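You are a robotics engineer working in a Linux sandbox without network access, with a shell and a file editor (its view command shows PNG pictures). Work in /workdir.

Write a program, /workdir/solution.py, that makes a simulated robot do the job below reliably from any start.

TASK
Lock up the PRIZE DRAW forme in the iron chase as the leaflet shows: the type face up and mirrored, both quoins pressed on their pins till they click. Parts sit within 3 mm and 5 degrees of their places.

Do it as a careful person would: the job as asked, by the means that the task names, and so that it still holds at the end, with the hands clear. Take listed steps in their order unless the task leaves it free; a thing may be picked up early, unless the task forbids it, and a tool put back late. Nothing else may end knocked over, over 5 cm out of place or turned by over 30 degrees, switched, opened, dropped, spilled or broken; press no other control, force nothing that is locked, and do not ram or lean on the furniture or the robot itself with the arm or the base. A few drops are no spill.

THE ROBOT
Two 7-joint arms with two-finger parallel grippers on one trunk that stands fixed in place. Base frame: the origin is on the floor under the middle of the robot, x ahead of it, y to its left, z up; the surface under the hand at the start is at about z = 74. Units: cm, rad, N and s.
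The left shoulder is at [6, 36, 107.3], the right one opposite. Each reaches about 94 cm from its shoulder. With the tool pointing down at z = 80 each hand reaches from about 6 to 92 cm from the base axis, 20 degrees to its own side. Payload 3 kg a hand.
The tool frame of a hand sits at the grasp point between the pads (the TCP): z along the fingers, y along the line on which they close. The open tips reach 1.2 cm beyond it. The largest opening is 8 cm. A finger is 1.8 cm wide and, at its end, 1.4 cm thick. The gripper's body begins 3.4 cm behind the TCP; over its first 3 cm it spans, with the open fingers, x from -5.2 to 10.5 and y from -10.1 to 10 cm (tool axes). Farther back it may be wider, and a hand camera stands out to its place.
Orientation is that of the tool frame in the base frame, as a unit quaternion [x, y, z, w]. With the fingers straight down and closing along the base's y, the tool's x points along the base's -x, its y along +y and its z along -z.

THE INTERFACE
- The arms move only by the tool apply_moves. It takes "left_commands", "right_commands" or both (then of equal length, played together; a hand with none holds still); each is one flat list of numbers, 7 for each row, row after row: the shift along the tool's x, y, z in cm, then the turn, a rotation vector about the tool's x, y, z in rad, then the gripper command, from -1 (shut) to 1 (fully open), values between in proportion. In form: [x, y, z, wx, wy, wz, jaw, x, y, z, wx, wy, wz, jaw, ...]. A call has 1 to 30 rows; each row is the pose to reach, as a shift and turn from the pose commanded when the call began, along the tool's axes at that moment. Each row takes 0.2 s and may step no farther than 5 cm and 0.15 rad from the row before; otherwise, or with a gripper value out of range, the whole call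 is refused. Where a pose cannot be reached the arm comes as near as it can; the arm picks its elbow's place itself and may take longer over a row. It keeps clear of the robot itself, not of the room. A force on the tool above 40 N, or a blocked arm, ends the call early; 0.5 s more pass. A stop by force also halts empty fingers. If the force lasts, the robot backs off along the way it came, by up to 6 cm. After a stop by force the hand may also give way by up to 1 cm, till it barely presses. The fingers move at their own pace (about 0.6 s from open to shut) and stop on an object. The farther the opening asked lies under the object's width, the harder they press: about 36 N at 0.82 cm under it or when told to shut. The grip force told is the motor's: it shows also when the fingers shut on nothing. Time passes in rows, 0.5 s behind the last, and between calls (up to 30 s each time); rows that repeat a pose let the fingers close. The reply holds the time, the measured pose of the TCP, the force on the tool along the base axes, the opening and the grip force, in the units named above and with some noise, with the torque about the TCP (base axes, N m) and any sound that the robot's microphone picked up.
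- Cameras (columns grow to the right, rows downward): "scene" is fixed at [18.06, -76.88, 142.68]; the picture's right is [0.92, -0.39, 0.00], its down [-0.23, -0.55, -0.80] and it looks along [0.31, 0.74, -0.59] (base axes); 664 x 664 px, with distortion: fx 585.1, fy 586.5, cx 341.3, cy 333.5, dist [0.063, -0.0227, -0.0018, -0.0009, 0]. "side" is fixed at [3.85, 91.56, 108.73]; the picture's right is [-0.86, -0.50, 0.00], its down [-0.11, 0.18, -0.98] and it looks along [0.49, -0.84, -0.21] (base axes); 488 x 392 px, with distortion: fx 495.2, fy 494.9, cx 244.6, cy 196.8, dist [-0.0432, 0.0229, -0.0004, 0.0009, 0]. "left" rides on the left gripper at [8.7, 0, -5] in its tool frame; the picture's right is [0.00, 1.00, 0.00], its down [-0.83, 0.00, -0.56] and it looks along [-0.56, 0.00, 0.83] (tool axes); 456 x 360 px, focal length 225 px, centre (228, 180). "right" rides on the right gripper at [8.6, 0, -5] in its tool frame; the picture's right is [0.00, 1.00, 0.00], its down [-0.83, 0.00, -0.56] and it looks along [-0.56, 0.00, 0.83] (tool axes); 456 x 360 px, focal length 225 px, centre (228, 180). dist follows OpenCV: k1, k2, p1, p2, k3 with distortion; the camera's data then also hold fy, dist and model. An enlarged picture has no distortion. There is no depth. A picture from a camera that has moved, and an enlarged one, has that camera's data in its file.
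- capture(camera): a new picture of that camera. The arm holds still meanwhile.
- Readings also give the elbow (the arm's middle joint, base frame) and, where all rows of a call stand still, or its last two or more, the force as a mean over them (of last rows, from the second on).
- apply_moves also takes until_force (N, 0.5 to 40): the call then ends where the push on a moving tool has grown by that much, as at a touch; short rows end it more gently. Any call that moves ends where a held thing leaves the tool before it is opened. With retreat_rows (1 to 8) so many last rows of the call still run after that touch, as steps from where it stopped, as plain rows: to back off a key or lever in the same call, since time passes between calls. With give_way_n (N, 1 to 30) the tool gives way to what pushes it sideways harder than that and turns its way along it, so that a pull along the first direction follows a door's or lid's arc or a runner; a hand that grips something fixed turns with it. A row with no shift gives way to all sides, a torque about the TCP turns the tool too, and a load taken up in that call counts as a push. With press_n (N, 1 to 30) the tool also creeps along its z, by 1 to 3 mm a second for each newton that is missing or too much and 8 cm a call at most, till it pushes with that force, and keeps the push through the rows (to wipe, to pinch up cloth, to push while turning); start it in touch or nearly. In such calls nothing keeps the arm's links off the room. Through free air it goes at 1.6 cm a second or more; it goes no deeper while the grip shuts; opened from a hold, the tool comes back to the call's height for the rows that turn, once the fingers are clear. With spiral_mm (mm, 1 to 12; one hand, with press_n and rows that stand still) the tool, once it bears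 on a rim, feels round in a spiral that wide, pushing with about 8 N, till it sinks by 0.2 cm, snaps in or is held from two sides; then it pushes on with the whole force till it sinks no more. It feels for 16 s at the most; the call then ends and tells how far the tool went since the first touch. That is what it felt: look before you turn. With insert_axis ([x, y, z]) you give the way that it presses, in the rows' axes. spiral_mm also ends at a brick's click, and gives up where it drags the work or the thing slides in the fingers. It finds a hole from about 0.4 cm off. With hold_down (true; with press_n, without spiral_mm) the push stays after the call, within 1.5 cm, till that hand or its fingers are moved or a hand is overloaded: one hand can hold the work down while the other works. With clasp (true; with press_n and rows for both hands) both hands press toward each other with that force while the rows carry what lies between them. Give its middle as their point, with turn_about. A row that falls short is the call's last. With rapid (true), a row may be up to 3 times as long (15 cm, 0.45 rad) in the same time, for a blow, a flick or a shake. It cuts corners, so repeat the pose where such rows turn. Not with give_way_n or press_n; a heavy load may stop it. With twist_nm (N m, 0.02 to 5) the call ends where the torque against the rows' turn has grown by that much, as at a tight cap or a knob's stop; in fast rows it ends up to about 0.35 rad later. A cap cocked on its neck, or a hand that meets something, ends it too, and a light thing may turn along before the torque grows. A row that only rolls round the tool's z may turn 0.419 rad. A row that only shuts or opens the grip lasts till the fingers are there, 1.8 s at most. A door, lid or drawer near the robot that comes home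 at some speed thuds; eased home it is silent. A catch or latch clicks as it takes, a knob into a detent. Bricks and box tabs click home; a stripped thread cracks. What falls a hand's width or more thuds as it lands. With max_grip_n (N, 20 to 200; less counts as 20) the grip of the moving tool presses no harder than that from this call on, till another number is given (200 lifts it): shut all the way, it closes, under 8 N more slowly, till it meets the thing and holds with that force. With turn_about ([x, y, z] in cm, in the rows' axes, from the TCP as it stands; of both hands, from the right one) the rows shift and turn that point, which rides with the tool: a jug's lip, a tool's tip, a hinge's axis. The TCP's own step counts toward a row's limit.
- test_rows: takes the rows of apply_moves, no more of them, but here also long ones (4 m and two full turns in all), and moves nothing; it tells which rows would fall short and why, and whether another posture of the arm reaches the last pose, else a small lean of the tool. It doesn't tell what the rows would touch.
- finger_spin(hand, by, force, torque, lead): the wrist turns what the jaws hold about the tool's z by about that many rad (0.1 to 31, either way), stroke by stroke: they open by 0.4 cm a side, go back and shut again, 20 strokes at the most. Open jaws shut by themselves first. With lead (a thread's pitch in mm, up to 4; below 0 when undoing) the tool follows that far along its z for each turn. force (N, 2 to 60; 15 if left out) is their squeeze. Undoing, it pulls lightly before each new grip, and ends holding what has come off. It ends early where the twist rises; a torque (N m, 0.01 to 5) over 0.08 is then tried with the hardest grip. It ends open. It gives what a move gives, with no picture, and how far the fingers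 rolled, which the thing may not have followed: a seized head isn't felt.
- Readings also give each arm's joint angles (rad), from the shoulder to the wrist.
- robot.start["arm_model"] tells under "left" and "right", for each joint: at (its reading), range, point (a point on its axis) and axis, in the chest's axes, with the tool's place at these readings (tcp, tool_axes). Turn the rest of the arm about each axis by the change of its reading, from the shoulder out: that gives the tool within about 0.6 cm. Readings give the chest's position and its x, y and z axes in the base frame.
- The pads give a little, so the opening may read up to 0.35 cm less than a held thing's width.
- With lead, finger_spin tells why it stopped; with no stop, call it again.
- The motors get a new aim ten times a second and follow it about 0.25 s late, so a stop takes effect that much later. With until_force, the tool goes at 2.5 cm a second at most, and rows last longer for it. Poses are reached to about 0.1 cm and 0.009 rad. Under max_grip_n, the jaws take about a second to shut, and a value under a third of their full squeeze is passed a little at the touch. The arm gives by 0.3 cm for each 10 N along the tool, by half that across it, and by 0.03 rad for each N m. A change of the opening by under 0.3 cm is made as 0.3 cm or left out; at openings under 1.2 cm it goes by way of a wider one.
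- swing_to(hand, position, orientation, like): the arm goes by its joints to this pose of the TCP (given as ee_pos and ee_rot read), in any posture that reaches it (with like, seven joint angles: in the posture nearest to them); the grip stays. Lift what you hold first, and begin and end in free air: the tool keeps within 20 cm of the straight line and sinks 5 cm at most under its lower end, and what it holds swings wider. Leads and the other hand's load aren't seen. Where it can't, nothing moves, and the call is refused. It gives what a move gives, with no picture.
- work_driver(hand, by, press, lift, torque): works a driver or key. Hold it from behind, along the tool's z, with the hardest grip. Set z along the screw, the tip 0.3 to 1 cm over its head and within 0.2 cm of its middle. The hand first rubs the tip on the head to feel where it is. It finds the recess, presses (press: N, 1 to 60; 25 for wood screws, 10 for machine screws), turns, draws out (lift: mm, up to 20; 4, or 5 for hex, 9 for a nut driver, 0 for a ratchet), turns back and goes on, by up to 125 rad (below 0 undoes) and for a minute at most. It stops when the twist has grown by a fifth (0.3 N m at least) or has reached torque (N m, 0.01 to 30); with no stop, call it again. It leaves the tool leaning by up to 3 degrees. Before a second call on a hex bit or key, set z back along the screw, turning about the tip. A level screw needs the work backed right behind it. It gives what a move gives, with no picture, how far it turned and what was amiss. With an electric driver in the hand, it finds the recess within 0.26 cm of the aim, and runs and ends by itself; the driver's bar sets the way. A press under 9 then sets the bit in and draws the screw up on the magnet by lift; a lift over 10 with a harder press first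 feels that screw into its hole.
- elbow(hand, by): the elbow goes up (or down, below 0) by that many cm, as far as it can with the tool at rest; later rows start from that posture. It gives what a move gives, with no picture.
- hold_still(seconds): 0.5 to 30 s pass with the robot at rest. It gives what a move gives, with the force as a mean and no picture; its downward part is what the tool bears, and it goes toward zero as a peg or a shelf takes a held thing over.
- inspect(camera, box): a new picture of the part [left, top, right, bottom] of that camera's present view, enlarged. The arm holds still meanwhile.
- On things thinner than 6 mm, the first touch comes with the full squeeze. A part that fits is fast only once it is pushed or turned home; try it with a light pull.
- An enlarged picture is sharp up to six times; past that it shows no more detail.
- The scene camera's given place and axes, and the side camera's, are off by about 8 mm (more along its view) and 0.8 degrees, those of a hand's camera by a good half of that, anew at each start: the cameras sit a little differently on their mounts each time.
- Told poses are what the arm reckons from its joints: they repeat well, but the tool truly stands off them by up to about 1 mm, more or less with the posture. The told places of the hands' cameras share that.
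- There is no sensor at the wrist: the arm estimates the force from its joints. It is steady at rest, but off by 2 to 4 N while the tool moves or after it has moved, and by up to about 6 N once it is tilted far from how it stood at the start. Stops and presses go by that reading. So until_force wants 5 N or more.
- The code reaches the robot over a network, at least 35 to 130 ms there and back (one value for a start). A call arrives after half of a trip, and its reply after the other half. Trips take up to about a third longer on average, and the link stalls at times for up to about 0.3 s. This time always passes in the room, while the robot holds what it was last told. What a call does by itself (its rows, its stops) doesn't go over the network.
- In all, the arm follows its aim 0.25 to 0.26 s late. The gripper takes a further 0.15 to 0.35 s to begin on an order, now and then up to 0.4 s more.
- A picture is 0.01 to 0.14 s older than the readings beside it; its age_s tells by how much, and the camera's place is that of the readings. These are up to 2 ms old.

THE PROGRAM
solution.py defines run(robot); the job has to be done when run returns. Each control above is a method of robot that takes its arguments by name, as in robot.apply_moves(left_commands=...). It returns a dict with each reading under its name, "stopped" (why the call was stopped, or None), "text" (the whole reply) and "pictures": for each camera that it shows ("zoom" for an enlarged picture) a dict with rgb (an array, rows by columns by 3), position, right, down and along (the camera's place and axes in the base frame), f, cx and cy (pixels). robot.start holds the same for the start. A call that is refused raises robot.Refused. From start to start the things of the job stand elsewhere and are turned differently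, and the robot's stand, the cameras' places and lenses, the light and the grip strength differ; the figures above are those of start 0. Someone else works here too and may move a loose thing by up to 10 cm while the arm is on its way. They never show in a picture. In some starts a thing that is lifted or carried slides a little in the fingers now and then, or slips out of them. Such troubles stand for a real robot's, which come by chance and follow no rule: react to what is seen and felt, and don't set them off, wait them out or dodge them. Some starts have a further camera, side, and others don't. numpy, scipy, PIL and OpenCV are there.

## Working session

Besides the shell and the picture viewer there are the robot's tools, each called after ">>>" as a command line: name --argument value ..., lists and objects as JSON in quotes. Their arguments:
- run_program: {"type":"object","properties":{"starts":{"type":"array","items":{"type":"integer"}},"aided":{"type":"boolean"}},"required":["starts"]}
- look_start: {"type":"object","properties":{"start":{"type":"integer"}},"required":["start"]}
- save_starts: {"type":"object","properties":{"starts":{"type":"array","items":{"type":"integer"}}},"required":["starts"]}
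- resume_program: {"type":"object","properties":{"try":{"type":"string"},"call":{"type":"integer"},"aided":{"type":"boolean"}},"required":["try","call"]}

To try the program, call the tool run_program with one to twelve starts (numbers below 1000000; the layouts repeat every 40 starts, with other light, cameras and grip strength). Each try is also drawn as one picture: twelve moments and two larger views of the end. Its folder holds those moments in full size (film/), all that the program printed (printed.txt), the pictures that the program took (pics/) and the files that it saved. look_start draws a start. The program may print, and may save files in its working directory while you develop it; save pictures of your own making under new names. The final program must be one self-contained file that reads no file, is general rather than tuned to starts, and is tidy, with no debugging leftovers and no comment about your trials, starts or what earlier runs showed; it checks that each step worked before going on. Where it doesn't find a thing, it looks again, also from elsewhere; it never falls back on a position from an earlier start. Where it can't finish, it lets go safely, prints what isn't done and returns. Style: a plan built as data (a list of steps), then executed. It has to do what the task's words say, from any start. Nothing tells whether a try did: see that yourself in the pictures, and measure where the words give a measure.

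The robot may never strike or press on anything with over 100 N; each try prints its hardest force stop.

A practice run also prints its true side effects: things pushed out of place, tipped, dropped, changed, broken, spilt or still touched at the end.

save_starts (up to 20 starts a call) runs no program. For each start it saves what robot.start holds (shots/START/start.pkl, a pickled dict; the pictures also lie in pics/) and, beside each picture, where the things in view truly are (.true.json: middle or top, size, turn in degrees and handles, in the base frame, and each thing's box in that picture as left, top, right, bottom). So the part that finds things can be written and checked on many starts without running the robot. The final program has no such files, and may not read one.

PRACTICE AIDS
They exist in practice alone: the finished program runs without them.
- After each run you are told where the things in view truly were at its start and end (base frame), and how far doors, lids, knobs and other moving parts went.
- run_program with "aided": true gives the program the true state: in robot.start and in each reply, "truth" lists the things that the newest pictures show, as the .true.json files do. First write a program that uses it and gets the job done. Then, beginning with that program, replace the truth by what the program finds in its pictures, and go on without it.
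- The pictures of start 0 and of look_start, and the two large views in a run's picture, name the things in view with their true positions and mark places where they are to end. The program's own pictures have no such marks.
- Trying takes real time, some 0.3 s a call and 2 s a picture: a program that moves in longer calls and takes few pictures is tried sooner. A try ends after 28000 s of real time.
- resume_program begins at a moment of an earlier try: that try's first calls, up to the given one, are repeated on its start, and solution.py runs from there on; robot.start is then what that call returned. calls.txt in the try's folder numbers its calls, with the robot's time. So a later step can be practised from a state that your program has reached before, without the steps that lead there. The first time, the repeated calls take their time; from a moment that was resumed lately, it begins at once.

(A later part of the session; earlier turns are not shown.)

```bash
cd /workdir && cat src/p7_work.py; cat dbg.py x3.py
```

```text
# ---------------------------------------------------------------- doing the job

TRIES = 40  # moves and looks that one step may take
TOLERANCE = 0.28


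class Compositor(Surveyor):
    """Carries out the steps. After every move it looks again and chooses the next from what it sees."""

    def __init__(self, robot):
        super().__init__(robot)
        self.planner = Planner(self.bench, self.hands)
        self.done, self.counts = {}, defaultdict(Counter)
        self.last_seen = None

    def lose(self, part, why):
        if part in self.bench.loose:
            self.bench.loose.remove(part)
        self.last_seen = where(part.pose)
        raise Setback(f'the {part.kind} {why}')

    def confirm(self, hand, part):
        """From just over the part, make sure of what it is and how it lies."""
        before, earlier = part.pose, part.views
        view = hand.view(where(part.pose), part.shape.radius + 2)
        self.bench.refit(part, [view])
        print('   hover', round(part.score, 2), where(part.pose) - where(before), round(slope(part.pose), 3))  # DEBUG
        if part.score < (LIKELY if part.off(before) < 0.6 else SURE):
            self.lose(part, 'is not where it was')
        views = [view, *earlier] if part.off(before) < 0.6 + (slope(part.pose) > 0.01) else [view]
        if slope(part.pose) > 0.01:
            self.bench.refit(part, views)
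        part.views = views[-5:]
        if self.bench.second_guess(part, views):
            self.bench.admit(part)
            raise Setback(f'a closer look shows how the {part.kind} truly lies')

    def pick(self, grasp):
        hand, part = self.use(grasp.hand), grasp.part
        print('   grasp', hand.name, where(inverse(grasp.grip)), 'lean', round(lean_of(grasp.tool), 2), 'open', round(grasp.opening, 2))  # DEBUG
        self.travel(hand, grasp.tool @ shift(-HOVER * Z), grasp.opening)
        self.confirm(hand, part)
        found = self.planner.approach(hand, part, grasp.grip)
        if not found:
            raise Setback(f'there is no room for the fingers at the {part.kind}')
        grasp = found[1]
        if abs(grasp.opening - hand.jaws) > 0.1:
            hand.set_jaws(grasp.opening)
        if hand.descend(grasp.tool @ shift(-2.5 * Z), grasp.tool) > 0.25:
            self.lose(part, 'or something next to it was in the way')
        if not hand.shuts_on(width_in(grasp.grip, part.shape)):
            self.lose(part, 'is not square between the fingers')
        self.bench.loose.remove(part)
        hand.load, hand.grip = part, grasp.grip
        hand.move(shift(LIFT * Z) @ hand.aim, pace=1.5)

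    def check_load(self, hand):
        """See how the part sits in the fingers now. Gives the view."""
        part, view, fits = hand.load, hand.view(), []
        if hand.opening < width_in(hand.grip, part.shape) - 0.6:
            raise Setback(f'the {part.kind} has slipped out')
        for x, z, pitch in itertools.product((0, -0.6, 0.6), (0, 0.5), (0, -0.2, 0.2)):
            guess = view.tool @ shift([x, 0, z]) @ turn(pitch * Y) @ hand.grip
            fits.append(fit(part.shape, guess, [view], (0.3, 0.03, 0.2, 0.003, 0.1, 0.003), frame=view.tool))
            if fits[0][0] > SURE:
                break
        score, pose = max(fits, key=lambda each: each[0] + 0.15 * (each is fits[0]))
        print('   in hand', round(fits[0][0], 2), round(score, 2), where(inverse(view.tool) @ pose) - where(hand.grip), turn_between(hand.grip, inverse(view.tool) @ pose)[1:2])  # DEBUG
        if score > LIKELY / 2:
            hand.grip = inverse(view.tool) @ pose
        part.pose = view.tool @ hand.grip
        return view

    def let_go(self, hand, play=RELEASE):
        part, hand.load = hand.load, None
        part.pose, part.score = levelled(hand.pose @ hand.grip), 0
        self.bench.settle(part)
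        self.bench.loose.append(part)
        hand.move(between(hand.aim, hand.pose, 1.2))
        hand.set_jaws(width_in(hand.grip, part.shape) + play)
        hand.move(shift(LIFT * Z) @ hand.aim, pace=1.5)

    def put_in(self, hand, step):
        """Bring the held part down in the chase."""
        def course():
            found = Landing(self.planner, part, step)(hand, hand.grip)
            if not found:
                raise Setback(f'the {step.kind} cannot go in as it is held')
            return found[1]

        def sole(tool):
            return sole_height(inverse(self.bench.chase) @ tool @ hand.grip, part.shape)

        part = hand.load
        self.travel(hand, shift((LIFT - FLOOR_THICKNESS - sole(course()[0])) * Z) @ course()[0])
        view = self.check_load(hand)
        self.bench.follow_chase(view, where(part.pose) - 3 * Z, [part.box.grown(0.1)])
        entry, *slides = course()
        print('   landing', where(inverse(self.bench.chase) @ slides[-1] @ hand.grip) - step.place)  # DEBUG
        if hand.descend(moved_to(entry, [*entry[:2, 3], hand.aim[2, 3] - 0.3]), entry, pace=0.35) > 0.2:
            raise Setback(f'the {step.kind} came down on something')
        for pose in slides:
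            hand.creep(pose, pace=0.2)
        if step.on_pin:
            along = self.bench.chase[:3, :3] @ np.cross(Z, step.thrust)
            for by in (0.25, -0.25, 0.5, -0.5, None):
                if sole(hand.pose) < sole(slides[-1]) + 0.17:
                    break
                if by is None or sole(hand.pose) > PIN_HEIGHT + 0.3:
                    raise Setback(f'the {step.kind} does not find its pin')
                hand.creep(slides[-2], shift(by * along) @ slides[-2], shift(by * along) @ slides[-1], pace=0.2)
        self.let_go(hand)

    def lay_down(self, hand, spots):
        """Lay the held part on one of the spots. Tells whether there was a way to."""
        found = self.planner.laying(hand.load, spots, hand, hand.grip)
        if found:
            held = found[1] @ hand.grip
            print('   lay', hand.name, where(held), slope(held), lean_of(found[1]))  # DEBUG
            self.travel(hand, shift(LIFT * Z) @ found[1])
            self.check_load(hand)
            hand.descend(shift(1.5 * Z) @ held @ inverse(hand.grip), held @ inverse(hand.grip), pace=0.35)
            self.let_go(hand, 3 * RELEASE)
        return bool(found)

    def hand_over(self, giver, step):
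        """Pass the held bar to the other hand, so that it is held with its top to the palm."""
        def plan():
            found = self.planner.handover(Landing(self.planner, part, step), giver, giver.grip)
            if not found:
                raise Setback(f'the {part.kind} cannot be passed on as it is held')
            return found[1]

        taker, part = self.other(giver), giver.load
        self.travel(giver, plan()[0])
        self.check_load(giver)
        grip = plan()[1]
        tool, width = part.pose @ inverse(grip), width_in(grip, part.shape)
        print('   handover', giver.name, where(inverse(giver.grip)), where(inverse(grip)))  # DEBUG
        try:
            self.travel(taker, tool @ shift(5 * X - 8 * Z), width + 2.5)
            taker.move(tool @ shift(-4 * Z), pace=1.5)
            if taker.descend(tool) > 0.25 or not taker.shuts_on(width):
                raise Setback(f'the {taker.name} hand missed the {part.kind}')
            taker.load, taker.grip, giver.load = part, grip, None
        finally:
            free, self.hand = (giver, taker) if taker.load else (taker, giver)
            free.set_jaws(WIDE_OPEN / 2 + width)
            free.move(free.aim @ shift(-4 * Z), free.aim @ shift(5 * X - 8 * Z), pace=1.5)
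            self.park(free)

    def deliver(self, hand, step):
        """Take the held part into the chase, or else one move nearer to that."""
        planner, part = self.planner, hand.load
        if part.kind == step.kind and self.counts[step]['carries'] < 3:
            self.counts[step]['carries'] += 1
            landing = Landing(planner, part, step)
            if landing(hand, hand.grip):
                return self.put_in(hand, step)
            if part.shape.is_bar and planner.handover(landing, hand, hand.grip):
                return self.hand_over(hand, step)
            if self.lay_down(hand, planner.stages(part, step)):
                return None
        return self.put_by(hand)

    def put_by(self, hand):
        """Lay the held part on any free spot, if possible face up."""
        for attitude in (0 * X, *PI / 2 * np.array([X, -X, Y, -Y]), PI * X):
            if self.lay_down(hand, self.planner.spots(hand.load, turn(attitude))):
                return
        raise Setback(f'there is nowhere to lay the {hand.load.kind} down')

    def fetch(self, parts, step):
        """Take up one of the parts, with the grip that leads to the chase by the shortest way."""
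        for ways in itertools.zip_longest(*[self.planner.grasps(part, step) for part in parts]):
            if any(ways):
                self.counts[step]['carries'] = self.counts[step]['clicks'] = 0
                return self.pick(min(filter(None, ways), key=FIRST)[1])
        return self.drag(parts[0], self.planner.way_out(parts[0]))

    def drag(self, part, stroke):
        """Move the part with the fingertips on its top, where they have no room beside it."""
        found = self.planner.touch(part, stroke)
        if not found:
            raise Setback(f'no hand gets at the {part.kind}')
        hand, tool = found
        print('   drag', hand.name, where(tool), stroke)  # DEBUG
        self.travel(self.use(hand), shift(3 * Z) @ tool, 0)
        hand.descend(shift(-0.5 * Z) @ tool, pace=0.3)
        part.pose, part.score = shift(stroke) @ part.pose, 0
        hand.move(hand.aim, pause=3, press_n=6)
        hand.move(shift(stroke) @ hand.aim, pace=0.3, press_n=6)
        hand.move(shift(3 * Z) @ hand.aim, pace=1.0)

    def push(self, part, step, way):
        stroke = self.lag(part, step, way) * self.bench.chase[:3, :3] @ way
        found = self.planner.push(part, step, way)
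        if not found:
            self.drag(part, stroke + OVERSHOOT * unit(stroke))
            return
        hand, opening, start, end = found
        print('   push', way, hand.name, opening, where(inverse(self.bench.chase) @ start), round(heading((inverse(self.bench.chase) @ end)[:3, 0]), 1))  # DEBUG
        self.travel(self.use(hand), shift(3.5 * Z) @ start, opening)
        part.score = 0
        if hand.descend(start) > 0.2:
            raise Setback('the fingers came down on something')
        hand.creep(end, pace=0.2)
        part.pose = shift(stroke) @ part.pose
        back = shift(-0.55 * unit(stroke)) @ end
        hand.move(back, pace=0.2, pause=1)
        hand.move(shift(LIFT * Z) @ back, pace=1.5)

    def press(self, part, step):
        """Press the quoin home with the shut fingers, and note the click."""
        found = self.planner.touch(part)
        if not found:
            raise Setback(f'no hand gets at the {part.kind}')
        hand, tool = found
        self.travel(self.use(hand), shift(3 * Z) @ tool, 0)
        part.score = 0
        hand.descend(shift(-1.0 * Z) @ tool, pace=0.3)
        heard = hand.reply['text']
        print('   touch', where(inverse(self.bench.chase) @ hand.pose), heard)  # DEBUG
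        hand.move(shift(-1.5 * Z) @ hand.aim, pace=0.1, until_force=28, pause=2)
        heard += hand.reply['text']
        print('   press', where(inverse(self.bench.chase) @ hand.pose), hand.reply['text'], list(hand.reply))  # DEBUG
        hand.move(shift(3 * Z) @ tool, pace=1.0)
        self.counts[step]['presses'] += 1
        self.counts[step]['clicks'] += 'click' in heard or self.counts[step]['presses'] > 1

    def check(self, part):
        """Look at a part that has just been handled."""
        bench, point = self.bench, where(part.pose)
        is_inside = (abs(carry(inverse(bench.chase), point)) < INNER)[:2].all()
        view = self.look((point + where(bench.chase)) / 2, 10) if is_inside else self.look(point, part.shape.radius + 3)
        if not view:
            self.lose(part, 'is out of sight')
        if is_inside:
            bench.follow_chase(view, point)
            for other in bench.forme:
                bench.is_there(other, [view])
        bench.refit(part, [view], FINE if is_inside else COARSE)
        print('   seen', round(part.score, 2), round(slope(part.pose), 2))  # DEBUG
        if part.score < (LIKELY / 2 if is_inside else LIKELY):
            self.lose(part, 'is not where it was put')

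    def lag(self, part, step, way):
        """How far the part's hindmost corner is from where it belongs, in this direction of the chase."""
        corners = carry(inverse(self.bench.chase) @ part.pose, CORNERS * part.shape.half)
        return (step.place - way * part.shape.half) @ way - (corners @ way).min()

    def is_near(self, part, step):
        """Does the part lie on the chase's floor, so that pushes bring it to its place?"""
        place = self.bench.chase @ shift(step.place)
        x, y, z = carry(inverse(place), where(part.pose))
        is_square = min(length(turn_between(place, part.pose @ twin)) for twin in part.shape.twins) < 0.25
        if step.on_pin:
            return is_square and math.hypot(x, y) < 0.4 and z < PIN_HEIGHT
        return is_square and -0.3 < x < 3 and -3 < y < 0.3 and z < 0.15 and slope(part.pose) < 0.03

    def seat(self, part, step):
        """Push or press a part that lies near its place; if it needs no more of that, the step is done."""
        count = self.counts[step]
        print('   lag', [round(self.lag(part, step, way), 2) for way in (Y, -X)])  # DEBUG
        if step.on_pin and not count['clicks']:
            return self.press(part, step)
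        for name, way in () if step.on_pin else (('head', Y), ('left', -X))[:2 - step.spans_chase]:
            if self.lag(part, step, way) > min(0.18 + 0.05 * count[name], TOLERANCE):
                count[name] += 1
                return self.push(part, step, way)
        self.bench.loose.remove(part)
        self.bench.forme.append(part)
        self.done[step] = part
        return self.audit() if step.on_pin or step.spans_chase else None

    def audit(self):
        """Look over the whole forme. A step whose part has left its place has to be done again."""
        bench = self.bench
        views = list(filter(None, [self.look(carry(bench.chase, x * X), 10, 22, 0.0) for x in (-7, 7)]))
        for view in views:
            bench.follow_chase(view, where(bench.chase))
        for step, part in list(self.done.items()) if views else ():
            if not (bench.is_there(part, best_views(views, where(part.pose))) and self.is_near(part, step)):
                print(f'the {part.kind} has left its place')
                part.score = 0
                bench.forme.remove(self.done.pop(step))
                bench.loose.append(part)
        print('   audit', max([self.lag(part, step, way) for step, part in self.done.items() for way in (Y, -X)], default=0))  # DEBUG

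    def advance(self, step):
        """Make the one move that the step needs next."""
        bench = self.bench
        parts = [part for part in bench.loose if part.kind == step.kind]
        if self.hand.load:
            self.deliver(self.hand, step)
        elif unseen := [part for part in bench.loose if not part.score]:
            self.check(unseen[0])
        elif self.last_seen is not None or not parts:
            point, self.last_seen = self.last_seen, None
            self.hunt(where(bench.chase) if point is None else point)
        elif self.counts[step]['tries'] > 10 * (1 + self.counts[step]['audits']):
            self.counts[step]['audits'] += 1
            self.audit()
        elif inside := [part for part in parts if self.is_near(part, step)]:
            self.seat(inside[0], step)
        else:
            self.fetch(parts, step)

    def recover(self):
        """Get the hand clear after a setback."""
        hand = self.hand
        if hand.load:
            hand.set_jaws(0)
            if hand.opening < 0.6:
                self.last_seen, hand.load = where(hand.pose @ hand.grip), None
        hand.move(shift(np.clip(self.bench.stone[2, 3] + 7.5 - hand.aim[2, 3], 0, 7) * Z) @ hand.aim, pace=1.5)
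        if hand.is_wound_up:
            self.park(hand)

    def carry_out(self, plan):
        while step := next((step for step in plan if step not in self.done), None):
            begin(self, step)  # DEBUG
            self.counts[step]['tries'] += 1
            if self.counts[step]['tries'] > TRIES:
                raise Setback(f'the {step.kind} does not go into its place')
            try:
                self.advance(step)
            except (Setback, self.robot.Refused) as setback:
                print(f'{step.kind}: {setback}')
                with contextlib.suppress(Setback, self.robot.Refused):
                    self.recover()

    def withdraw(self):
        """Lay down what is still held, and take the hands clear."""
        for hand in sorted(self.hands, key=lambda hand: bool(hand.load)):
            with contextlib.suppress(Setback, self.robot.Refused):
                if hand.load:
                    self.put_by(hand)
            with contextlib.suppress(Setback, self.robot.Refused):
                if hand.load:
                    hand.creep(moved_to(hand.aim, [*hand.aim[:2, 3], TABLE_HEIGHT]))
                    self.let_go(hand)
                self.park(hand)


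def run(robot):
    compositor = Compositor(robot)
    HOOK(compositor)  # DEBUG
    try:
        compositor.take_stock()
        compositor.carry_out(PLAN)
    except (Setback, robot.Refused) as setback:
        print(f'Giving up: {setback}.')
    finally:
        compositor.withdraw()
        left = [step.kind for step in PLAN if step not in compositor.done]
        print('Not in place: ' + ', '.join(left) + '.' if left else 'The forme is locked up.')

import pickle,time,traceback
np.set_printoptions(suppress=True,linewidth=170,precision=2)
REC=[];TAG=['']
_view=Hand.view;_vinit=View.__init__
def vinit(self,picture,tool,opening,mount,tint):
    _vinit(self,picture,tool,opening,mount,tint);self.n=len(REC)
    REC.append(dict(pic=picture,tool=tool,opening=opening,tag=TAG[0]))
def view(self,*a,**k):
    v=_view(self,*a,**k);REC[-1].update(hand=self.name,time=self.reply['time']);return v
View.__init__=vinit;Hand.view=view
def state(S):
    B=S.bench
    return dict(chase=B.chase,stone=B.stone,leaflet=B.leaflet,loose=[(p.kind,p.pose,p.score) for p in B.loose],forme=[(p.kind,p.pose,p.score) for p in B.forme])
def dump(S,**k):
    pickle.dump(dict(rec=REC,log=LOG,snap=SNAP,cal={h.name:(h.mount,h.tint) for h in S.hands},state=state(S),**k),open('R.pkl','wb'))
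LOG=[]
_read=Hand.read
def read(self,reply):
    _read(self,reply);n=self.name
    LOG.append(dict(hand=n,pose=self.pose,q=np.array(reply[n+'_joint angles']),elbow=np.array(reply[n+'_elbow']),time=reply['time'],f=np.array(reply[n+'_ft_force']),w=self.opening,g=reply[n+'_gripper_force'],stopped=reply['stopped'],text=reply['text'],tag=TAG[0]))
Hand.read=read
_move=Hand.move
def move(self,*a,**k):
    try: return _move(self,*a,**k)
    finally: LOG[-1].update(aim=self.aim,goal=a[-1],kw=k)
Hand.move=move
SNAP={}
def snap(S): SNAP[TAG[0]]=dict(state(S),time=max(h.reply['time'] for h in S.hands),hand=S.hand.name,aims={h.name:(h.aim,h.jaws) for h in S.hands})
import builtins,sys
_LOGF=open('log.txt','w')
def _fmt(a):
    if isinstance(a,(float,np.floating)): return '%.3g'%a if abs(a)<10 else '%.1f'%a
    if isinstance(a,(list,tuple)): return '['+' '.join(map(_fmt,a))+']'
    if isinstance(a,np.ndarray): return '['+' '.join('%g'%(round(float(x),2)+0) for x in a.ravel())+']'
    return str(a)
def print(*a): builtins.print(*map(_fmt,a),file=_LOGF,flush=True)
def begin(S,st):
    i=str(PLAN.index(st))
    if TAG[0]!=i: TAG[0]=i;snap(S);print(i,st.kind,'t',S.hand.reply['time'],'pic',len(REC))
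_run=run;_S=[]
def HOOK(S): _S.append(S);TAG[0]='stock'
def run(robot):
    try: _run(robot)
    except Exception as e: print(traceback.format_exc()[-900:]);builtins.print(repr(e))
    builtins.print('done',len(_S[0].done))
    dump(_S[0])
```

```bash
cd /workdir && cat src/p5_look.py src/p3_bench.py
```

```text
# ---------------------------------------------------------------- getting about and looking

TABLE_HEIGHT = 74.0
GAZE = 0.45  # the angle between the tool's z and a line of sight that passes well clear of the fingers


class Surveyor:
    """Moves the hands about over the bench and keeps what is known of it up to date."""

    def __init__(self, robot):
        self.robot = robot
        self.hands = [Hand(robot, 'right'), Hand(robot, 'left')]
        self.hand = None
        self.bench = Bench()

    def use(self, hand):
        """Give the bench to this hand; the other one waits at its own side."""
        if not self.other(hand).is_parked:
            self.park(self.other(hand))
        self.hand = hand
        return hand

    def other(self, hand):
        return self.hands[hand is self.hands[0]]

    def park(self, hand):
        self.travel(hand, hand.rest)
        if hand.is_wound_up:
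            print('   unwind', hand.name, hand.joints)  # DEBUG
            hand.unwind()

    def travel(self, hand, goal, opening=None):
        """Go to the goal through free air, by the lowest way that keeps the hand and its load clear."""
        other = self.other(hand)
        solids = self.bench.solids() + ([Box(other.pose @ other.grip, other.load.shape.half)] if other.load else [])
        margin = min(1.6, *[clearance(hand.points(pose), solids) - 0.1 for pose in (hand.aim, goal)])
        for up, back in ((0, 0), (3, 0), (7, 0), (4, 7), (12, 6), (8, 15), (20, 12)):
            height = max(hand.aim[2, 3], goal[2, 3], min(hand.aim[2, 3], goal[2, 3]) + up)
            stops = [moved_to(pose, [pose[0, 3] - back, pose[1, 3], height]) for pose in (hand.aim, goal) if up]
            route = [hand.aim, *stops, goal]
            poses = [pose for start, end in zip(route, route[1:]) for pose in hand.course(start, end, 2.0)]
            if all(clearance(hand.points(pose), solids) > margin for pose in poses):
                hand.raise_elbow()
                hand.move(*route[1:], opening=opening)
                return
        raise Setback('no clear way for the hand')

    def look(self, point, span, distance=22.0, lean=0.1, yaws=None, hands=None):
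        """A view of the point's surroundings from this distance, so far off the vertical; None if out of reach."""
        solids, stances = self.bench.solids(), []
        for hand in hands or self.hands:
            for yaw in np.arange(16) * PI / 8 if yaws is None else yaws:
                pose = shift(point) @ turn(yaw * Z) @ turn((GAZE - lean) * Y) @ DOWN
                pose = pose @ shift(-where(hand.camera) - distance * turn(-GAZE * Y)[:3, 2])
                if hand.strain(pose) < 1 and clearance(hand.points(pose), solids) > 2.5:
                    cost = len(hand.course(hand.aim, pose)) + 12 * hand.strain(pose) + 60 * (hand is not self.hand)
                    stances.append((cost, hand, pose))
        for _, hand, pose in sorted(stances, key=FIRST)[:3]:
            with contextlib.suppress(Setback):
                self.travel(self.use(hand), pose, WIDE_OPEN)
                return hand.view(point, span)
        return self.look(point, span, distance, lean + 0.2, None, hands) if yaws is None and lean < 0.8 else None

    def look_round(self, point, span, distance, lean, sides, hand):
        """Views of the point from several sides, one after the other."""
        first = heading(-self.hand.aim[:3, 0])
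        for yaws in np.linspace(0, 2 * PI, 5 * sides, endpoint=False).reshape(sides, 5):
            view = self.look(point, span, distance, lean, first + yaws[:3] - yaws[1] + yaws[0], [hand])
            if view:
                yield view

    def find_chase(self):
        turns = [turn(Z * (angle - PI / 2)) for angle in np.arange(-0.5, 0.51, 0.035)]
        for x, y in ((57, 6), (67, 6), (55, -10), (50, 20)):
            centre = np.array([x, y, TABLE_HEIGHT + STONE_THICKNESS + FLOOR_THICKNESS])
            view = self.look(centre, 40, 40, 0.2)
            score, self.bench.chase = find(CHASE, [view], centre, turns, 16, (1, 1, 1, 1e-4, 1e-4, 0.3))
            if score > LIKELY:
                return
        raise Setback('the chase is nowhere to be seen')

    def calibrate(self, hand):
        """Find how the hand's camera sits, and its colour cast."""
        inward = (hand.shoulder - where(self.bench.chase)) * [1, 1, 0]
        nearer = max(0.0, length(inward) - 68)
        point = where(self.bench.chase) + nearer * unit(inward)
        for distance, lean in ((24, 0.3), (28, 0.15), (22, 0.45)):
            pairs = [(hand.view(where(hand.pose), 4.0), view)
                     for view in self.look_round(point, 14 + nearer, distance, lean, 5, hand)]
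            if len(pairs) > 2:
                mount, chase, agree = find_mount(*map(list, zip(*pairs)), self.bench.chase)
                if agree:
                    floor = carry(chase, 0.6 * skin(INNER + 0.01, 3))
                    colours = np.vstack([view.sample(view.project(floor)[None])[0] for _, view in pairs])
                    hand.mount, hand.tint, self.bench.chase = mount, np.median(tones(colours), 0)[1:], chase
                    return
        raise Setback(f'the {hand.name} camera gives no steady view of the chase')

    def survey(self, frame):
        """Close and wide views of the whole stone, beginning at the side of the hand that is out."""
        close, wide = [], []
        for number, x in enumerate(np.array([-38, -19, 0, 19, 38]) * self.hand.side - 2):
            for y in (-8, 12)[::(-1) ** number]:
                view = self.look(carry(frame, [x, y, 1]), 14, 33, 0.0, hands=[self.hands[int(x < 0)]])
                if view:
                    close.append(view)
                    wide += [self.hand.view()] if y > 0 else []
        return close, wide

    def take_stock(self):
        """Find the chase, the stone, the leaflet and the parts."""
        bench = self.bench
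        self.use(self.hands[1])
        self.find_chase()
        for hand in self.hands[::-1]:
            self.calibrate(self.use(hand))
        close, wide = self.survey(bench.chase)
        turns = [turned(bench.chase, angle * Z) for angle in np.arange(-0.42, 0.43, 0.035)]
        on_stone, bench.stone = find(STONE, wide, where(bench.chase) - FLOOR_THICKNESS * Z, turns, 10, FLAT)
        on_paper, bench.leaflet = find(LEAFLET, wide, carry(bench.stone, [0, 22, -STONE_THICKNESS]),
                                       turns @ turn(LEAFLET_SLOPE * X), 18, FLAT)
        print('scores', on_stone, on_paper)  # DEBUG
        if min(on_stone, on_paper) < LIKELY / 2:
            raise Setback('the stone or the leaflet is nowhere to be seen')
        self.identify(close + wide, bench.places())

    def examine(self, point, span):
        """Find out from close by what lies at the point."""
        hand = min(self.hands, key=lambda hand: length(hand.shoulder - point) + 8 * hand.is_parked)
        views = list(self.look_round(point, span, 14 + span, 0.7, 4, self.use(hand)))
        if len(views) < 3:
            views += filter(None, [self.look(point, span, hands=[hand])])
        self.bench.recognise(views, point)

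    def identify(self, views, places, enough=SURE):
        """Account for the missing parts near these places. What does not score enough is examined from close by."""
        examined = []
        for part in self.bench.discover(views, places, enough):
            point = where(part.pose)
            if self.bench.missing() and self.bench.has_room_for(part) and part.score > 0.1 and len(examined) < 8:
                if all(length(point - other) > 2.5 for other in examined):
                    examined.append(point)
                    self.examine(point, part.shape.radius + 2.5)

    def hunt(self, point):
        """Look for what is missing: round the point where it was seen last, then all over the bench."""
        bench = self.bench
        view = self.look(np.r_[point[:2], bench.stone[2, 3] + 1], 15, 30, 0.0)
        if view:
            views = [view, self.hand.view()]
            for part in [part for part in bench.loose if length((where(part.pose) - point)[:2]) < 15]:
                if not bench.is_there(part, views):
                    bench.loose.remove(part)
            self.identify(views, [place for place in bench.places() if length((place - point)[:2]) < 15], enough=1)
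        if bench.missing():
            self.identify(sum(self.survey(bench.stone), []), bench.places())


# ---------------------------------------------------------------- what is known of the bench

STOCK = Counter(list(SHAPES) + ['R', 'long bar', 'short bar'])
# Directions of a part that may point upward.
FACE_UP = ((0, 0, 2),)
LEANING = tuple((x, y, 2) for x, y in itertools.product((-1, 0, 1), repeat=2) if x or y)
ON_ITS_SIDE = tuple((x, y, z) for x, y in ((2, 0), (-2, 0), (0, 2), (0, -2)) for z in (0, 1)) + ((0, 0, -2),)
SURE, LIKELY = 0.55, 0.3
GRID = 4


@dataclass(eq=False)
class Part:
    """A thing of the job. Its score is 0 from the time it is handled until it has been seen again."""
    kind: str
    pose: np.ndarray
    score: float = 0.0
    views: tuple = ()

    @property
    def shape(self):
        return SHAPES[self.kind]

    @property
    def box(self):
        return Box(self.pose, self.shape.half)

    @property
    def skin(self):
        return carry(self.pose, self.shape.skin)

    @property
    def is_face_up(self):
        return max((self.pose @ twin)[2, 2] for twin in self.shape.twins) > 0.7

    @property
    def credit(self):
        """The score, discounted where the face that tells the parts apart is turned away."""
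        return self.score * (1.0 if self.is_face_up or len(self.shape.twins) == 4 else 0.7)

    def off(self, pose):
        """How far its corners are from where they would be at that pose."""
        corners = CORNERS * self.shape.half
        return min(np.linalg.norm(carry(self.pose @ twin, corners) - carry(pose, corners), axis=1).max()
                   for twin in self.shape.twins)

    def lookalikes(self, kinds):
        """What else it could be: a letter of like width, either way round, or the same part rolled over."""
        half = self.shape.half
        if self.kind in LETTERS:
            guesses = [Part(kind, self.pose @ turn(angle * Z)) for kind in kinds for angle in (0, PI)
                       if kind in LETTERS and abs(SHAPES[kind].half[0] - half[0]) < 0.25]
        else:
            guesses = [Part(self.kind, self.pose @ turn(quarter * PI / 2 * (half == half.max()))) for quarter in range(4)]
        return [guess for guess in guesses if guess.kind != self.kind or self.off(guess.pose) > 0.01]

    def clashes(self, box):
        return box.distance(carry(self.pose, 0.6 * self.shape.skin)).min() < -0.15


class Bench:
    """The chase, the stone under it, the leaflet and the parts. The origin of the stone is the middle of its top."""

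    def __init__(self):
        self.chase = self.stone = self.leaflet = None
        self.loose, self.forme = [], []

    def move_chase(self, pose):
        for part in self.forme:
            part.pose = pose @ inverse(self.chase) @ part.pose
        self.chase = pose

    def follow_chase(self, view, point, screens=()):
        """The chase is loose on the stone: find where it stands now, best of all near the point."""
        screens = [*screens, *[part.box.grown(-0.05) for part in self.forme + self.loose]]
        score, pose = fit(CHASE, self.chase, [view], (0.2, 0.2, 0.05, 1e-4, 1e-4, 0.015), screens, riders=self.forme)
        if score < LIKELY:
            turns = [turned(self.chase, angle * Z) for angle in np.arange(-0.42, 0.43, 0.035)]
            elsewhere = find(CHASE, [view], where(self.chase), turns, 11)
            score, pose = elsewhere if elsewhere[0] > score + 0.2 else (score, pose)
        print('   chase', round(score, 2), where(pose) - where(self.chase), round(turn_between(self.chase, pose)[2], 4))  # DEBUG
        if score > LIKELY / 2:
            self.move_chase(sunk(pose, pose[2, 3] - self.chase[2, 3], where(pose) + view.eye - point))

    def table(self):
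        return block(self.stone, (-70, -STONE.half[1] - 3.4, -STONE_THICKNESS - 4),
                     (STONE.half[0] + 4.8, 45, -STONE_THICKNESS))

    def slab(self):
        return block(self.stone, -STONE.half * [1, 1, 0], STONE.half * [1, 1, 0] - STONE_THICKNESS * Z)

    def stand(self):
        return block(self.leaflet, (-LEAFLET.half[0], 0, 0), (LEAFLET.half[0], LEAFLET_HEIGHT, -18))

    def supports(self, but=None):
        forme = [part.box for part in self.forme if part is not but]
        return [self.table(), self.slab()] + CHASE.solids(self.chase) + forme

    def solids(self, but=None):
        """Everything that a hand or a carried part could hit, or that could hide something."""
        if self.leaflet is None:
            return []
        loose = [part.box for part in self.loose if part is not but]
        return self.supports(but) + CHASE.pins(self.chase) + [self.stand()] + loose

    def settle(self, part):
        """Let the part sink onto what is under its middle."""
        sole = carry(part.pose, 0.5 * part.shape.skin) * [1, 1, 0] + part.skin[:, 2].min() * Z
        part.pose = shift(-height_over(sole, self.supports()) * Z) @ part.pose

    def refit(self, part, views, slacks=FINE):
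        """Fit a part to the views: as one that lies flat on what is under it, unless it plainly leans."""
        shape, reach = part.shape, part.shape.radius + 3
        supports = [box.grown([-0.2, -0.2, 0]) for box in near(self.supports(part), where(part.pose), reach)]
        others = near([self.stand()] + [each.box for each in self.loose if each is not part], where(part.pose), reach)
        screens = [box.grown([0.1, 0.1, -0.08]) for box in supports] + [box.grown(0.15) for box in others]

        def gap_under(points, boxes):
            """A box that the points reach deep into is beside them, not under them."""
            return min([gap for box in boxes if (gap := height_over(points, [box])) > -0.7], default=np.inf)

        def lying_flat(pose):
            level = levelled(pose)
            points = carry(level, shape.skin)
            gap = gap_under(points, supports)
            middle = np.r_[level[:2, 3], points[:, 2].min()] + CORNERS * [0.45, 0.45, 0]
            if slope(pose) < 0.2 and gap < 0.7 and gap_under(middle, supports) < gap + 0.1:
                return fit(shape, sunk(level, gap, views[0].eye), views, LEVEL, screens, slacks)
            return 0.0, pose

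        fits = [lying_flat(part.pose)]
        if fits[0][0] < 0.75:
            score, pose = fit(shape, part.pose, views, FREE, screens, slacks)
            rests = ramp(abs(gap_under(carry(pose, shape.skin), supports + others)), 2.0, 0.3)
            fits += [lying_flat(pose), (score * rests * (0.7 + 0.3 * ramp(slope(pose), 0.05, 0.25)), pose)]
        (part.score, part.pose), part.views = max(fits, key=FIRST), views
        return part

    def second_guess(self, part, views):
        """Take the part for a lookalike if the views, one by one, speak for that. Tells whether they do."""
        screens = [box.grown(-0.08) for box in near(self.solids(part), where(part.pose), part.shape.radius + 3)]
        guesses = [Part(part.kind, part.pose)] + (part.lookalikes(self.unset()) if part.is_face_up else [])
        for guess in guesses:
            guess.score = sum(fit(guess.shape, guess.pose, [view], (0.3, 0.3, 0.1, 0.01, 0.01, 0.1), screens)[0]
                              / view.pixel_size(where(part.pose)) for view in views)
        best = max(guesses, key=lambda guess: guess.credit)
        print('   rival', max([guess.credit for guess in guesses[1:]], default=0) / guesses[0].credit)  # DEBUG
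        part.kind, part.pose = best.kind, best.pose
        return best is not guesses[0]

    def admit(self, part):
        """Note the part as loose. If that makes one too many of its kind, the least certain other one was a mistake."""
        self.loose = [other for other in self.loose if other is not part]
        if part.kind not in self.missing():
            namesakes = [other for other in self.loose if other.kind == part.kind]
            self.loose.remove(min(namesakes, key=lambda other: other.score))
        self.loose.append(part)

    def is_there(self, part, views):
        """Do the views show the part about where it is thought to be? Where they are clear, its pose is brought up."""
        pose, score, earlier = part.pose, part.score, part.views
        seen = self.refit(part, views).score
        if seen < SURE or slope(part.pose) > 0.01:
            part.pose, part.score = pose, score
        part.views = earlier
        return seen > LIKELY / 2

    def guesses(self, kind, views, places, ups):
        """The likeliest ways for a part of this kind to lie near the places, each of which comes with a view."""
        shape, hits, tried = SHAPES[kind], [], []
        for place, view in places:
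            if view.hints_at(shape.stuff, place):
                hits += [(*hit, view) for hit in search(shape, view, place, shape.attitudes(ups), GRID / 2)]
        for hint, pose, view in sorted(hits, key=lambda hit: -hit[0]):
            if hint < 0.45 or len(tried) == 10:
                break
            gap = height_over(carry(pose, shape.skin), [box.grown([-0.4, -0.4, 0]) for box in self.supports()])
            part = Part(kind, sunk(pose, np.clip(gap, -3, 3), view.eye))
            if self.has_room_for(part) and all(part.off(other) > 0.4 for other in tried):
                tried.append(part.pose)
                yield self.refit(part, best_views(views, where(part.pose)))

    def discover(self, views, places, enough=SURE):
        """Add the missing parts that the views plainly show near these places. Gives all guesses, the best first."""
        found = []
        places = [(place, view) for place in places for view in best_views(views, place)[:1] if view.merit(place)]
        for ups in (FACE_UP, LEANING, ON_ITS_SIDE):
            taken = self.taken()
            places = [(place, view) for place, view in places if not near(taken, place, 0.3)]
            found += [part for kind in self.missing() for part in self.guesses(kind, views, places, ups)]
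            found.sort(key=lambda part: -part.credit)
            for part in found:
                if part.credit > enough and part.is_face_up and part.kind in self.missing() and self.has_room_for(part):
                    self.loose.append(part)
        return found

    def recognise(self, views, place):
        """Add the part that these close views show at the place, whatever its kind and whichever way up."""
        found, places = [], [(place, view) for view in views]
        for kinds in (self.missing(), self.unset()):
            for ups in (FACE_UP, LEANING, ON_ITS_SIDE):
                if all(part.credit < 0.7 for part in found):
                    found += [part for kind in kinds for part in self.guesses(kind, views, places, ups)]
        part = max(found, key=lambda part: part.credit + 0.08 * (part.kind in self.missing()), default=None)
        print('   recognise', place, *([part.kind, part.score, part.is_face_up, slope(part.pose)] if part else []))  # DEBUG
        if part and part.score > (LIKELY + SURE) / 2:
            self.admit(part)

    def taken(self):
        return [self.stand()] + [part.box for part in self.loose + self.forme]

    def has_room_for(self, part):
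        return not any(map(part.clashes, near(self.taken(), where(part.pose), part.shape.radius)))

    def unset(self):
        return STOCK - Counter(part.kind for part in self.forme)

    def missing(self):
        return self.unset() - Counter(part.kind for part in self.loose)

    def places(self):
        """A grid over the stone and round it, at the height of a part's middle."""
        return carry(self.stone, [(x, y, 0.7) for x in range(-53, 46, GRID) for y in range(-18, 28, GRID)])


def near(boxes, point, reach):
    return [box for box in boxes if box.distance(point) < reach]


def height_over(points, boxes):
    """How far the points could sink together before one of them meets a box's top."""
    return min([(points[:, 2] - box.top(points)).min() for box in boxes], default=np.inf)


def sunk(pose, by, eye):
    """The pose lowered along the line of sight, so that it stays where it is in the picture."""
    ray = where(pose) - eye
    return shift(ray * by / -ray[2]) @ pose


def best_views(views, point):
    return sorted(views, key=lambda view: -view.merit(point))[:4]
```

>>> run_program --starts '[0,2,4,13,15,6]'

```text
start 0: the program ran to its end; ended at 860 s after 470 calls; force stops 0; side effects: none; picture: runs/015_start0/film.png
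truly, at the start (base frame, cm): letter p block middle [63.1, 31.5, 76.4], turned -90.0 degrees; letter r block middle [35.0, 14.1, 76.2], turned -107.0 degrees; letter i block middle [55.0, 23.2, 76.4], turned -43.0 degrees; letter z block middle [41.0, 21.6, 76.4], turned -55.0 degrees; letter e block middle [38.4, 30.3, 76.4], turned 167.0 degrees; star ornament middle [48.0, 38.0, 76.4], turned -33.0 degrees; letter d block middle [56.5, 42.6, 76.4], turned -38.0 degrees; letter r block middle [65.2, 36.4, 76.4], turned 89.0 degrees; letter a block middle [63.7, 23.6, 76.4], turned 76.0 degrees; letter w block middle [55.3, 31.5, 76.4], turned -90.0 degrees; metal quad middle [64.2, 0.9, 76.0], turned -3.0 degrees; long furniture bar middle [53.2, -15.5, 76.0], turned 0.0 degrees; long furniture bar middle [49.5, -21.3, 76.0], turned -178.0 degrees; thin reglet middle [67.6, -34.4, 75.9], turned -163.0 degrees; short furniture bar middle [56.3, -32.6, 76.0], turned -2.0 degrees; short furniture bar middle [38.2, -28.9, 76.0], turned 118.0 degrees
truly, at the end (base frame, cm): letter p block middle [54.2, -2.2, 76.8], turned -90.0 degrees; letter r block middle [47.9, 1.4, 76.8], turned -90.0 degrees; letter i block middle [54.2, 3.5, 76.8], turned -90.0 degrees; letter z block middle [54.2, 5.9, 76.8], turned -90.0 degrees; letter e block middle [54.2, 8.7, 76.8], turned -90.0 degrees; star ornament middle [54.2, 12.0, 76.8], turned -90.0 degrees; letter d block middle [47.9, -2.0, 76.8], turned -90.0 degrees; letter r block middle [54.2, 1.0, 76.8], turned -90.0 degrees; letter a block middle [47.9, 4.9, 76.8], turned -90.0 degrees; letter w block middle [47.9, 9.2, 76.8], turned -90.0 degrees; metal quad middle [47.9, 12.9, 76.4], turned 90.0 degrees; long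 furniture bar middle [44.5, 4.1, 76.4], turned -90.0 degrees; long furniture bar middle [57.6, 4.1, 76.4], turned 90.0 degrees; thin reglet middle [51.1, 5.1, 76.4], turned -90.0 degrees; short furniture bar middle [51.0, 15.1, 76.4], turned -90.0 degrees; short furniture bar middle [51.1, -4.8, 76.4], turned -90.0 degrees
done 18

start 2: the program ran to its end; ended at 1127 s after 631 calls; force stops 0; side effects: none; picture: runs/015_start2/film.png
truly, at the start (base frame, cm): letter p block middle [63.1, 33.9, 76.4], turned 68.0 degrees; letter r block middle [37.4, 42.5, 76.4], turned -130.0 degrees; letter i block middle [35.9, 5.5, 76.4], turned -3.0 degrees; letter z block middle [54.4, 41.3, 76.4], turned 6.0 degrees; letter e block middle [38.2, 32.8, 76.4], turned 116.0 degrees; star ornament middle [55.3, 24.5, 76.4], turned -90.0 degrees; letter d block middle [46.5, 35.1, 76.4], turned 38.0 degrees; letter r block middle [67.9, 41.7, 75.8], turned 0.0 degrees; letter a block middle [60.7, 40.3, 76.4], turned -101.0 degrees; letter w block middle [55.3, 31.5, 76.4], turned -90.0 degrees; metal quad middle [63.1, 24.5, 76.0], turned -90.0 degrees; long furniture bar middle [53.2, -15.5, 76.0], turned 0.0 degrees; long furniture bar middle [53.2, -20.3, 76.0], turned 0.0 degrees; thin reglet middle [55.7, -24.9, 76.0], turned 0.0 degrees; short furniture bar middle [58.7, -33.0, 76.0], turned 2.0 degrees; short furniture bar middle [47.9, -34.8, 76.0], turned 43.0 degrees
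truly, at the end (base frame, cm): letter p block middle [54.3, -2.3, 76.8], turned -90.0 degrees; letter r block middle [54.2, 0.9, 76.8], turned -90.0 degrees; letter i block middle [54.2, 3.4, 76.8], turned 90.0 degrees; letter z block middle [54.2, 5.8, 76.8], turned -90.0 degrees; letter e block middle [54.2, 8.6, 76.8], turned -90.0 degrees; star ornament middle [54.2, 11.9, 76.8], turned -90.0 degrees; letter d block middle [47.9, -2.2, 76.8], turned -90.0 degrees; letter r block middle [47.9, 1.2, 76.8], turned -90.0 degrees; letter a block middle [47.9, 4.7, 76.8], turned -90.0 degrees; letter w block middle [47.9, 9.1, 76.8], turned -90.0 degrees; metal quad middle [47.9, 12.7, 76.4], turned 90.0 degrees; long furniture bar middle [44.5, 4.0, 76.4], turned 90.0 degrees; long furniture bar middle [57.6, 4.0, 76.4], turned 90.0 degrees; thin reglet middle [51.1, 5.0, 76.4], turned 90.0 degrees; short furniture bar middle [51.1, -4.9, 76.4], turned -90.0 degrees; short furniture bar middle [51.0, 15.0, 76.4], turned -90.0 degrees
done 18

start 4: the program ran to its end; ended at 797 s after 449 calls; force stops 0; side effects: none; picture: runs/015_start4/film.png
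truly, at the start (base frame, cm): letter p block middle [57.2, 30.9, 76.4], turned 24.0 degrees; letter r block middle [44.6, 22.0, 76.4], turned -109.0 degrees; letter i block middle [46.4, 30.6, 76.4], turned 61.0 degrees; letter z block middle [39.3, 39.7, 76.4], turned -59.0 degrees; letter e block middle [40.3, 28.8, 76.4], turned 12.0 degrees; star ornament middle [65.9, 32.3, 76.4], turned -74.0 degrees; letter d block middle [55.4, 39.6, 76.4], turned 153.0 degrees; letter r block middle [64.6, 39.8, 76.4], turned 103.0 degrees; letter a block middle [47.1, 41.9, 76.4], turned 52.0 degrees; letter w block middle [65.3, 21.8, 76.4], turned -180.0 degrees; metal quad middle [63.8, 13.4, 76.0], turned -133.0 degrees; long furniture bar middle [51.6, -13.6, 76.0], turned 0.0 degrees; long furniture bar middle [53.2, -20.3, 76.0], turned 0.0 degrees; thin reglet middle [55.7, -24.9, 76.0], turned 0.0 degrees; short furniture bar middle [59.2, -30.0, 76.0], turned -90.0 degrees; short furniture bar middle [43.6, -34.2, 76.0], turned 86.0 degrees
truly, at the end (base frame, cm): letter p block middle [54.2, -2.3, 76.8], turned -90.0 degrees; letter r block middle [54.2, 0.9, 76.8], turned -90.0 degrees; letter i block middle [54.2, 3.4, 76.8], turned 90.0 degrees; letter z block middle [54.2, 5.8, 76.8], turned -90.0 degrees; letter e block middle [54.2, 8.6, 76.8], turned -90.0 degrees; star ornament middle [54.2, 11.9, 76.8], turned -90.0 degrees; letter d block middle [47.8, -2.1, 76.8], turned -90.0 degrees; letter r block middle [47.8, 1.3, 76.8], turned -90.0 degrees; letter a block middle [47.8, 4.8, 76.8], turned -90.0 degrees; letter w block middle [47.8, 9.1, 76.8], turned -90.0 degrees; metal quad middle [47.8, 12.8, 76.4], turned 90.0 degrees; long furniture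 bar middle [57.6, 4.1, 76.4], turned 90.0 degrees; long furniture bar middle [44.4, 4.1, 76.4], turned 90.0 degrees; thin reglet middle [51.0, 5.0, 76.4], turned 90.0 degrees; short furniture bar middle [51.0, -4.9, 76.4], turned -90.0 degrees; short furniture bar middle [51.0, 15.0, 76.4], turned -90.0 degrees
done 18

start 13: the program ran to its end; ended at 545 s after 314 calls; force stops 0; side effects: none; picture: runs/015_start13/film.png
truly, at the start (base frame, cm): letter p block middle [63.4, 21.4, 76.4], turned 87.0 degrees; letter r block middle [77.2, 29.1, 76.4], turned 88.0 degrees; letter i block middle [63.1, 38.9, 76.4], turned -163.0 degrees; letter z block middle [68.5, 43.8, 76.1], turned 154.0 degrees; letter e block middle [56.4, 32.1, 76.4], turned 77.0 degrees; star ornament middle [70.3, 24.5, 76.4], turned -90.0 degrees; letter d block middle [64.0, 27.6, 76.4], turned -5.0 degrees; letter r block middle [79.3, 40.8, 76.4], turned -67.0 degrees; letter a block middle [49.9, 37.1, 76.1], turned 91.0 degrees; letter w block middle [70.3, 31.5, 76.4], turned -90.0 degrees; metal quad middle [56.4, 25.1, 76.0], turned -29.0 degrees; long furniture bar middle [68.2, -15.5, 76.0], turned 0.0 degrees; long furniture bar middle [68.2, -20.3, 76.0], turned 0.0 degrees; thin reglet middle [72.1, -27.2, 76.0], turned -164.0 degrees; short furniture bar middle [76.8, -36.3, 75.5], turned 77.0 degrees; short furniture bar middle [56.0, -35.4, 75.9], turned 52.0 degrees
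truly, at the end (base frame, cm): letter p block middle [63.4, 21.4, 76.4], turned 87.0 degrees; letter r block middle [77.2, 29.1, 76.4], turned 88.0 degrees; letter i block middle [63.1, 38.9, 76.4], turned -163.0 degrees; letter z block middle [68.5, 43.8, 76.1], turned 154.0 degrees; letter e block middle [56.4, 32.1, 76.4], turned 77.0 degrees; star ornament middle [70.3, 24.5, 76.4], turned -90.0 degrees; letter d block middle [64.0, 27.6, 76.4], turned -5.0 degrees; letter r block middle [79.3, 40.8, 76.4], turned -67.0 degrees; letter a block middle [49.8, 37.1, 76.1], turned 90.0 degrees; letter w block middle [70.3, 31.5, 76.4], turned -90.0 degrees; metal quad middle [56.4, 25.1, 76.0], turned -29.0 degrees; long furniture bar middle [72.1, 4.2, 76.5], turned 95.0 degrees; long furniture bar middle [68.2, -20.3, 76.0], turned 0.0 degrees; thin reglet middle [72.1, -27.2, 76.0], turned -164.0 degrees; short furniture bar middle [76.8, -36.3, 75.5], turned 78.0 degrees; short furniture bar middle [56.0, -35.4, 75.9], turned 52.0 degrees
done 0

start 15: the program ran to its end; ended at 489 s after 251 calls; force stops 0; side effects: none; picture: runs/015_start15/film.png
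truly, at the start (base frame, cm): letter p block middle [81.4, 35.4, 76.4], turned 169.0 degrees; letter r block middle [59.7, 29.5, 76.4], turned -90.0 degrees; letter i block middle [57.1, 21.2, 76.4], turned 8.0 degrees; letter z block middle [68.3, 29.5, 76.4], turned -34.0 degrees; letter e block middle [61.7, 34.5, 76.4], turned 104.0 degrees; star ornament middle [75.3, 29.5, 76.4], turned -90.0 degrees; letter d block middle [70.7, 37.8, 76.4], turned 67.0 degrees; letter r block middle [83.1, 43.5, 76.4], turned -90.0 degrees; letter a block middle [59.7, 43.5, 76.4], turned -90.0 degrees; letter w block middle [68.0, 45.6, 76.4], turned -23.0 degrees; metal quad middle [82.3, 22.8, 76.0], turned -178.0 degrees; long furniture bar middle [73.2, -10.5, 76.0], turned 0.0 degrees; long furniture bar middle [77.9, -31.8, 74.8], turned 0.0 degrees; thin reglet middle [75.7, -19.9, 76.0], turned 0.0 degrees; short furniture bar middle [68.1, -25.3, 76.0], turned 76.0 degrees; short furniture bar middle [57.3, -20.3, 76.0], turned 163.0 degrees
truly, at the end (base frame, cm): letter p block middle [81.4, 35.4, 76.4], turned 169.0 degrees; letter r block middle [59.7, 29.5, 76.4], turned -90.0 degrees; letter i block middle [57.1, 21.2, 76.4], turned 8.0 degrees; letter z block middle [68.3, 29.5, 76.4], turned -34.0 degrees; letter e block middle [61.7, 34.5, 76.4], turned 104.0 degrees; star ornament middle [75.3, 29.5, 76.4], turned -90.0 degrees; letter d block middle [70.7, 37.8, 76.4], turned 67.0 degrees; letter r block middle [83.1, 43.5, 76.4], turned -90.0 degrees; letter a block middle [59.7, 43.5, 76.4], turned -90.0 degrees; letter w block middle [68.0, 45.6, 76.4], turned -23.0 degrees; metal quad middle [82.3, 22.8, 76.0], turned -178.0 degrees; long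 furniture bar middle [71.2, -12.2, 76.0], turned 0.0 degrees; long furniture bar middle [77.9, -31.8, 74.8], turned 0.0 degrees; thin reglet middle [75.7, -19.9, 76.0], turned 0.0 degrees; short furniture bar middle [68.1, -25.3, 76.0], turned 76.0 degrees; short furniture bar middle [57.3, -20.3, 76.0], turned 163.0 degrees
done 0

start 6: the program ran to its end; ended at 991 s after 531 calls; force stops 0; side effects: none; picture: runs/015_start6/film.png
truly, at the start (base frame, cm): letter p block middle [57.7, 38.0, 76.4], turned 152.0 degrees; letter r block middle [71.6, 30.0, 76.4], turned 15.0 degrees; letter i block middle [73.4, 1.0, 76.4], turned 2.0 degrees; letter z block middle [47.0, 43.9, 76.1], turned 131.0 degrees; letter e block middle [47.6, 35.8, 76.4], turned -44.0 degrees; star ornament middle [46.0, 12.3, 76.4], turned 109.0 degrees; letter d block middle [51.2, 24.3, 76.4], turned -172.0 degrees; letter r block middle [67.7, 38.9, 76.4], turned -17.0 degrees; letter a block middle [59.2, 22.5, 76.4], turned 168.0 degrees; letter w block middle [65.3, 31.5, 76.4], turned -90.0 degrees; metal quad middle [71.8, 21.5, 76.0], turned 43.0 degrees; long furniture bar middle [66.4, -14.8, 76.0], turned -7.0 degrees; long furniture bar middle [63.2, -20.3, 76.0], turned 0.0 degrees; thin reglet middle [58.8, -30.9, 76.0], turned -42.0 degrees; short furniture bar middle [75.8, -30.9, 76.0], turned -79.0 degrees; short furniture bar middle [46.0, -23.7, 76.0], turned 23.0 degrees
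truly, at the end (base frame, cm): letter p block middle [64.3, -2.3, 76.8], turned -90.0 degrees; letter r block middle [64.3, 0.9, 76.8], turned -90.0 degrees; letter i block middle [64.2, 3.5, 76.8], turned -90.0 degrees; letter z block middle [64.2, 5.8, 76.8], turned -90.0 degrees; letter e block middle [64.2, 8.6, 76.8], turned -90.0 degrees; star ornament middle [64.2, 12.0, 76.8], turned -90.0 degrees; letter d block middle [57.9, -2.1, 76.8], turned -90.0 degrees; letter r block middle [57.9, 1.3, 76.8], turned -90.0 degrees; letter a block middle [57.9, 4.8, 76.8], turned -90.0 degrees; letter w block middle [57.9, 9.2, 76.8], turned -90.0 degrees; metal quad middle [57.9, 12.8, 76.4], turned -90.0 degrees; long furniture bar middle [67.6, 4.2, 76.4], turned -90.0 degrees; long furniture bar middle [54.5, 4.1, 76.4], turned -90.0 degrees; thin reglet middle [61.1, 5.1, 76.4], turned -90.0 degrees; short furniture bar middle [61.1, -4.9, 76.4], turned -90.0 degrees; short furniture bar middle [61.0, 15.0, 76.4], turned 90.0 degrees
done 18
```

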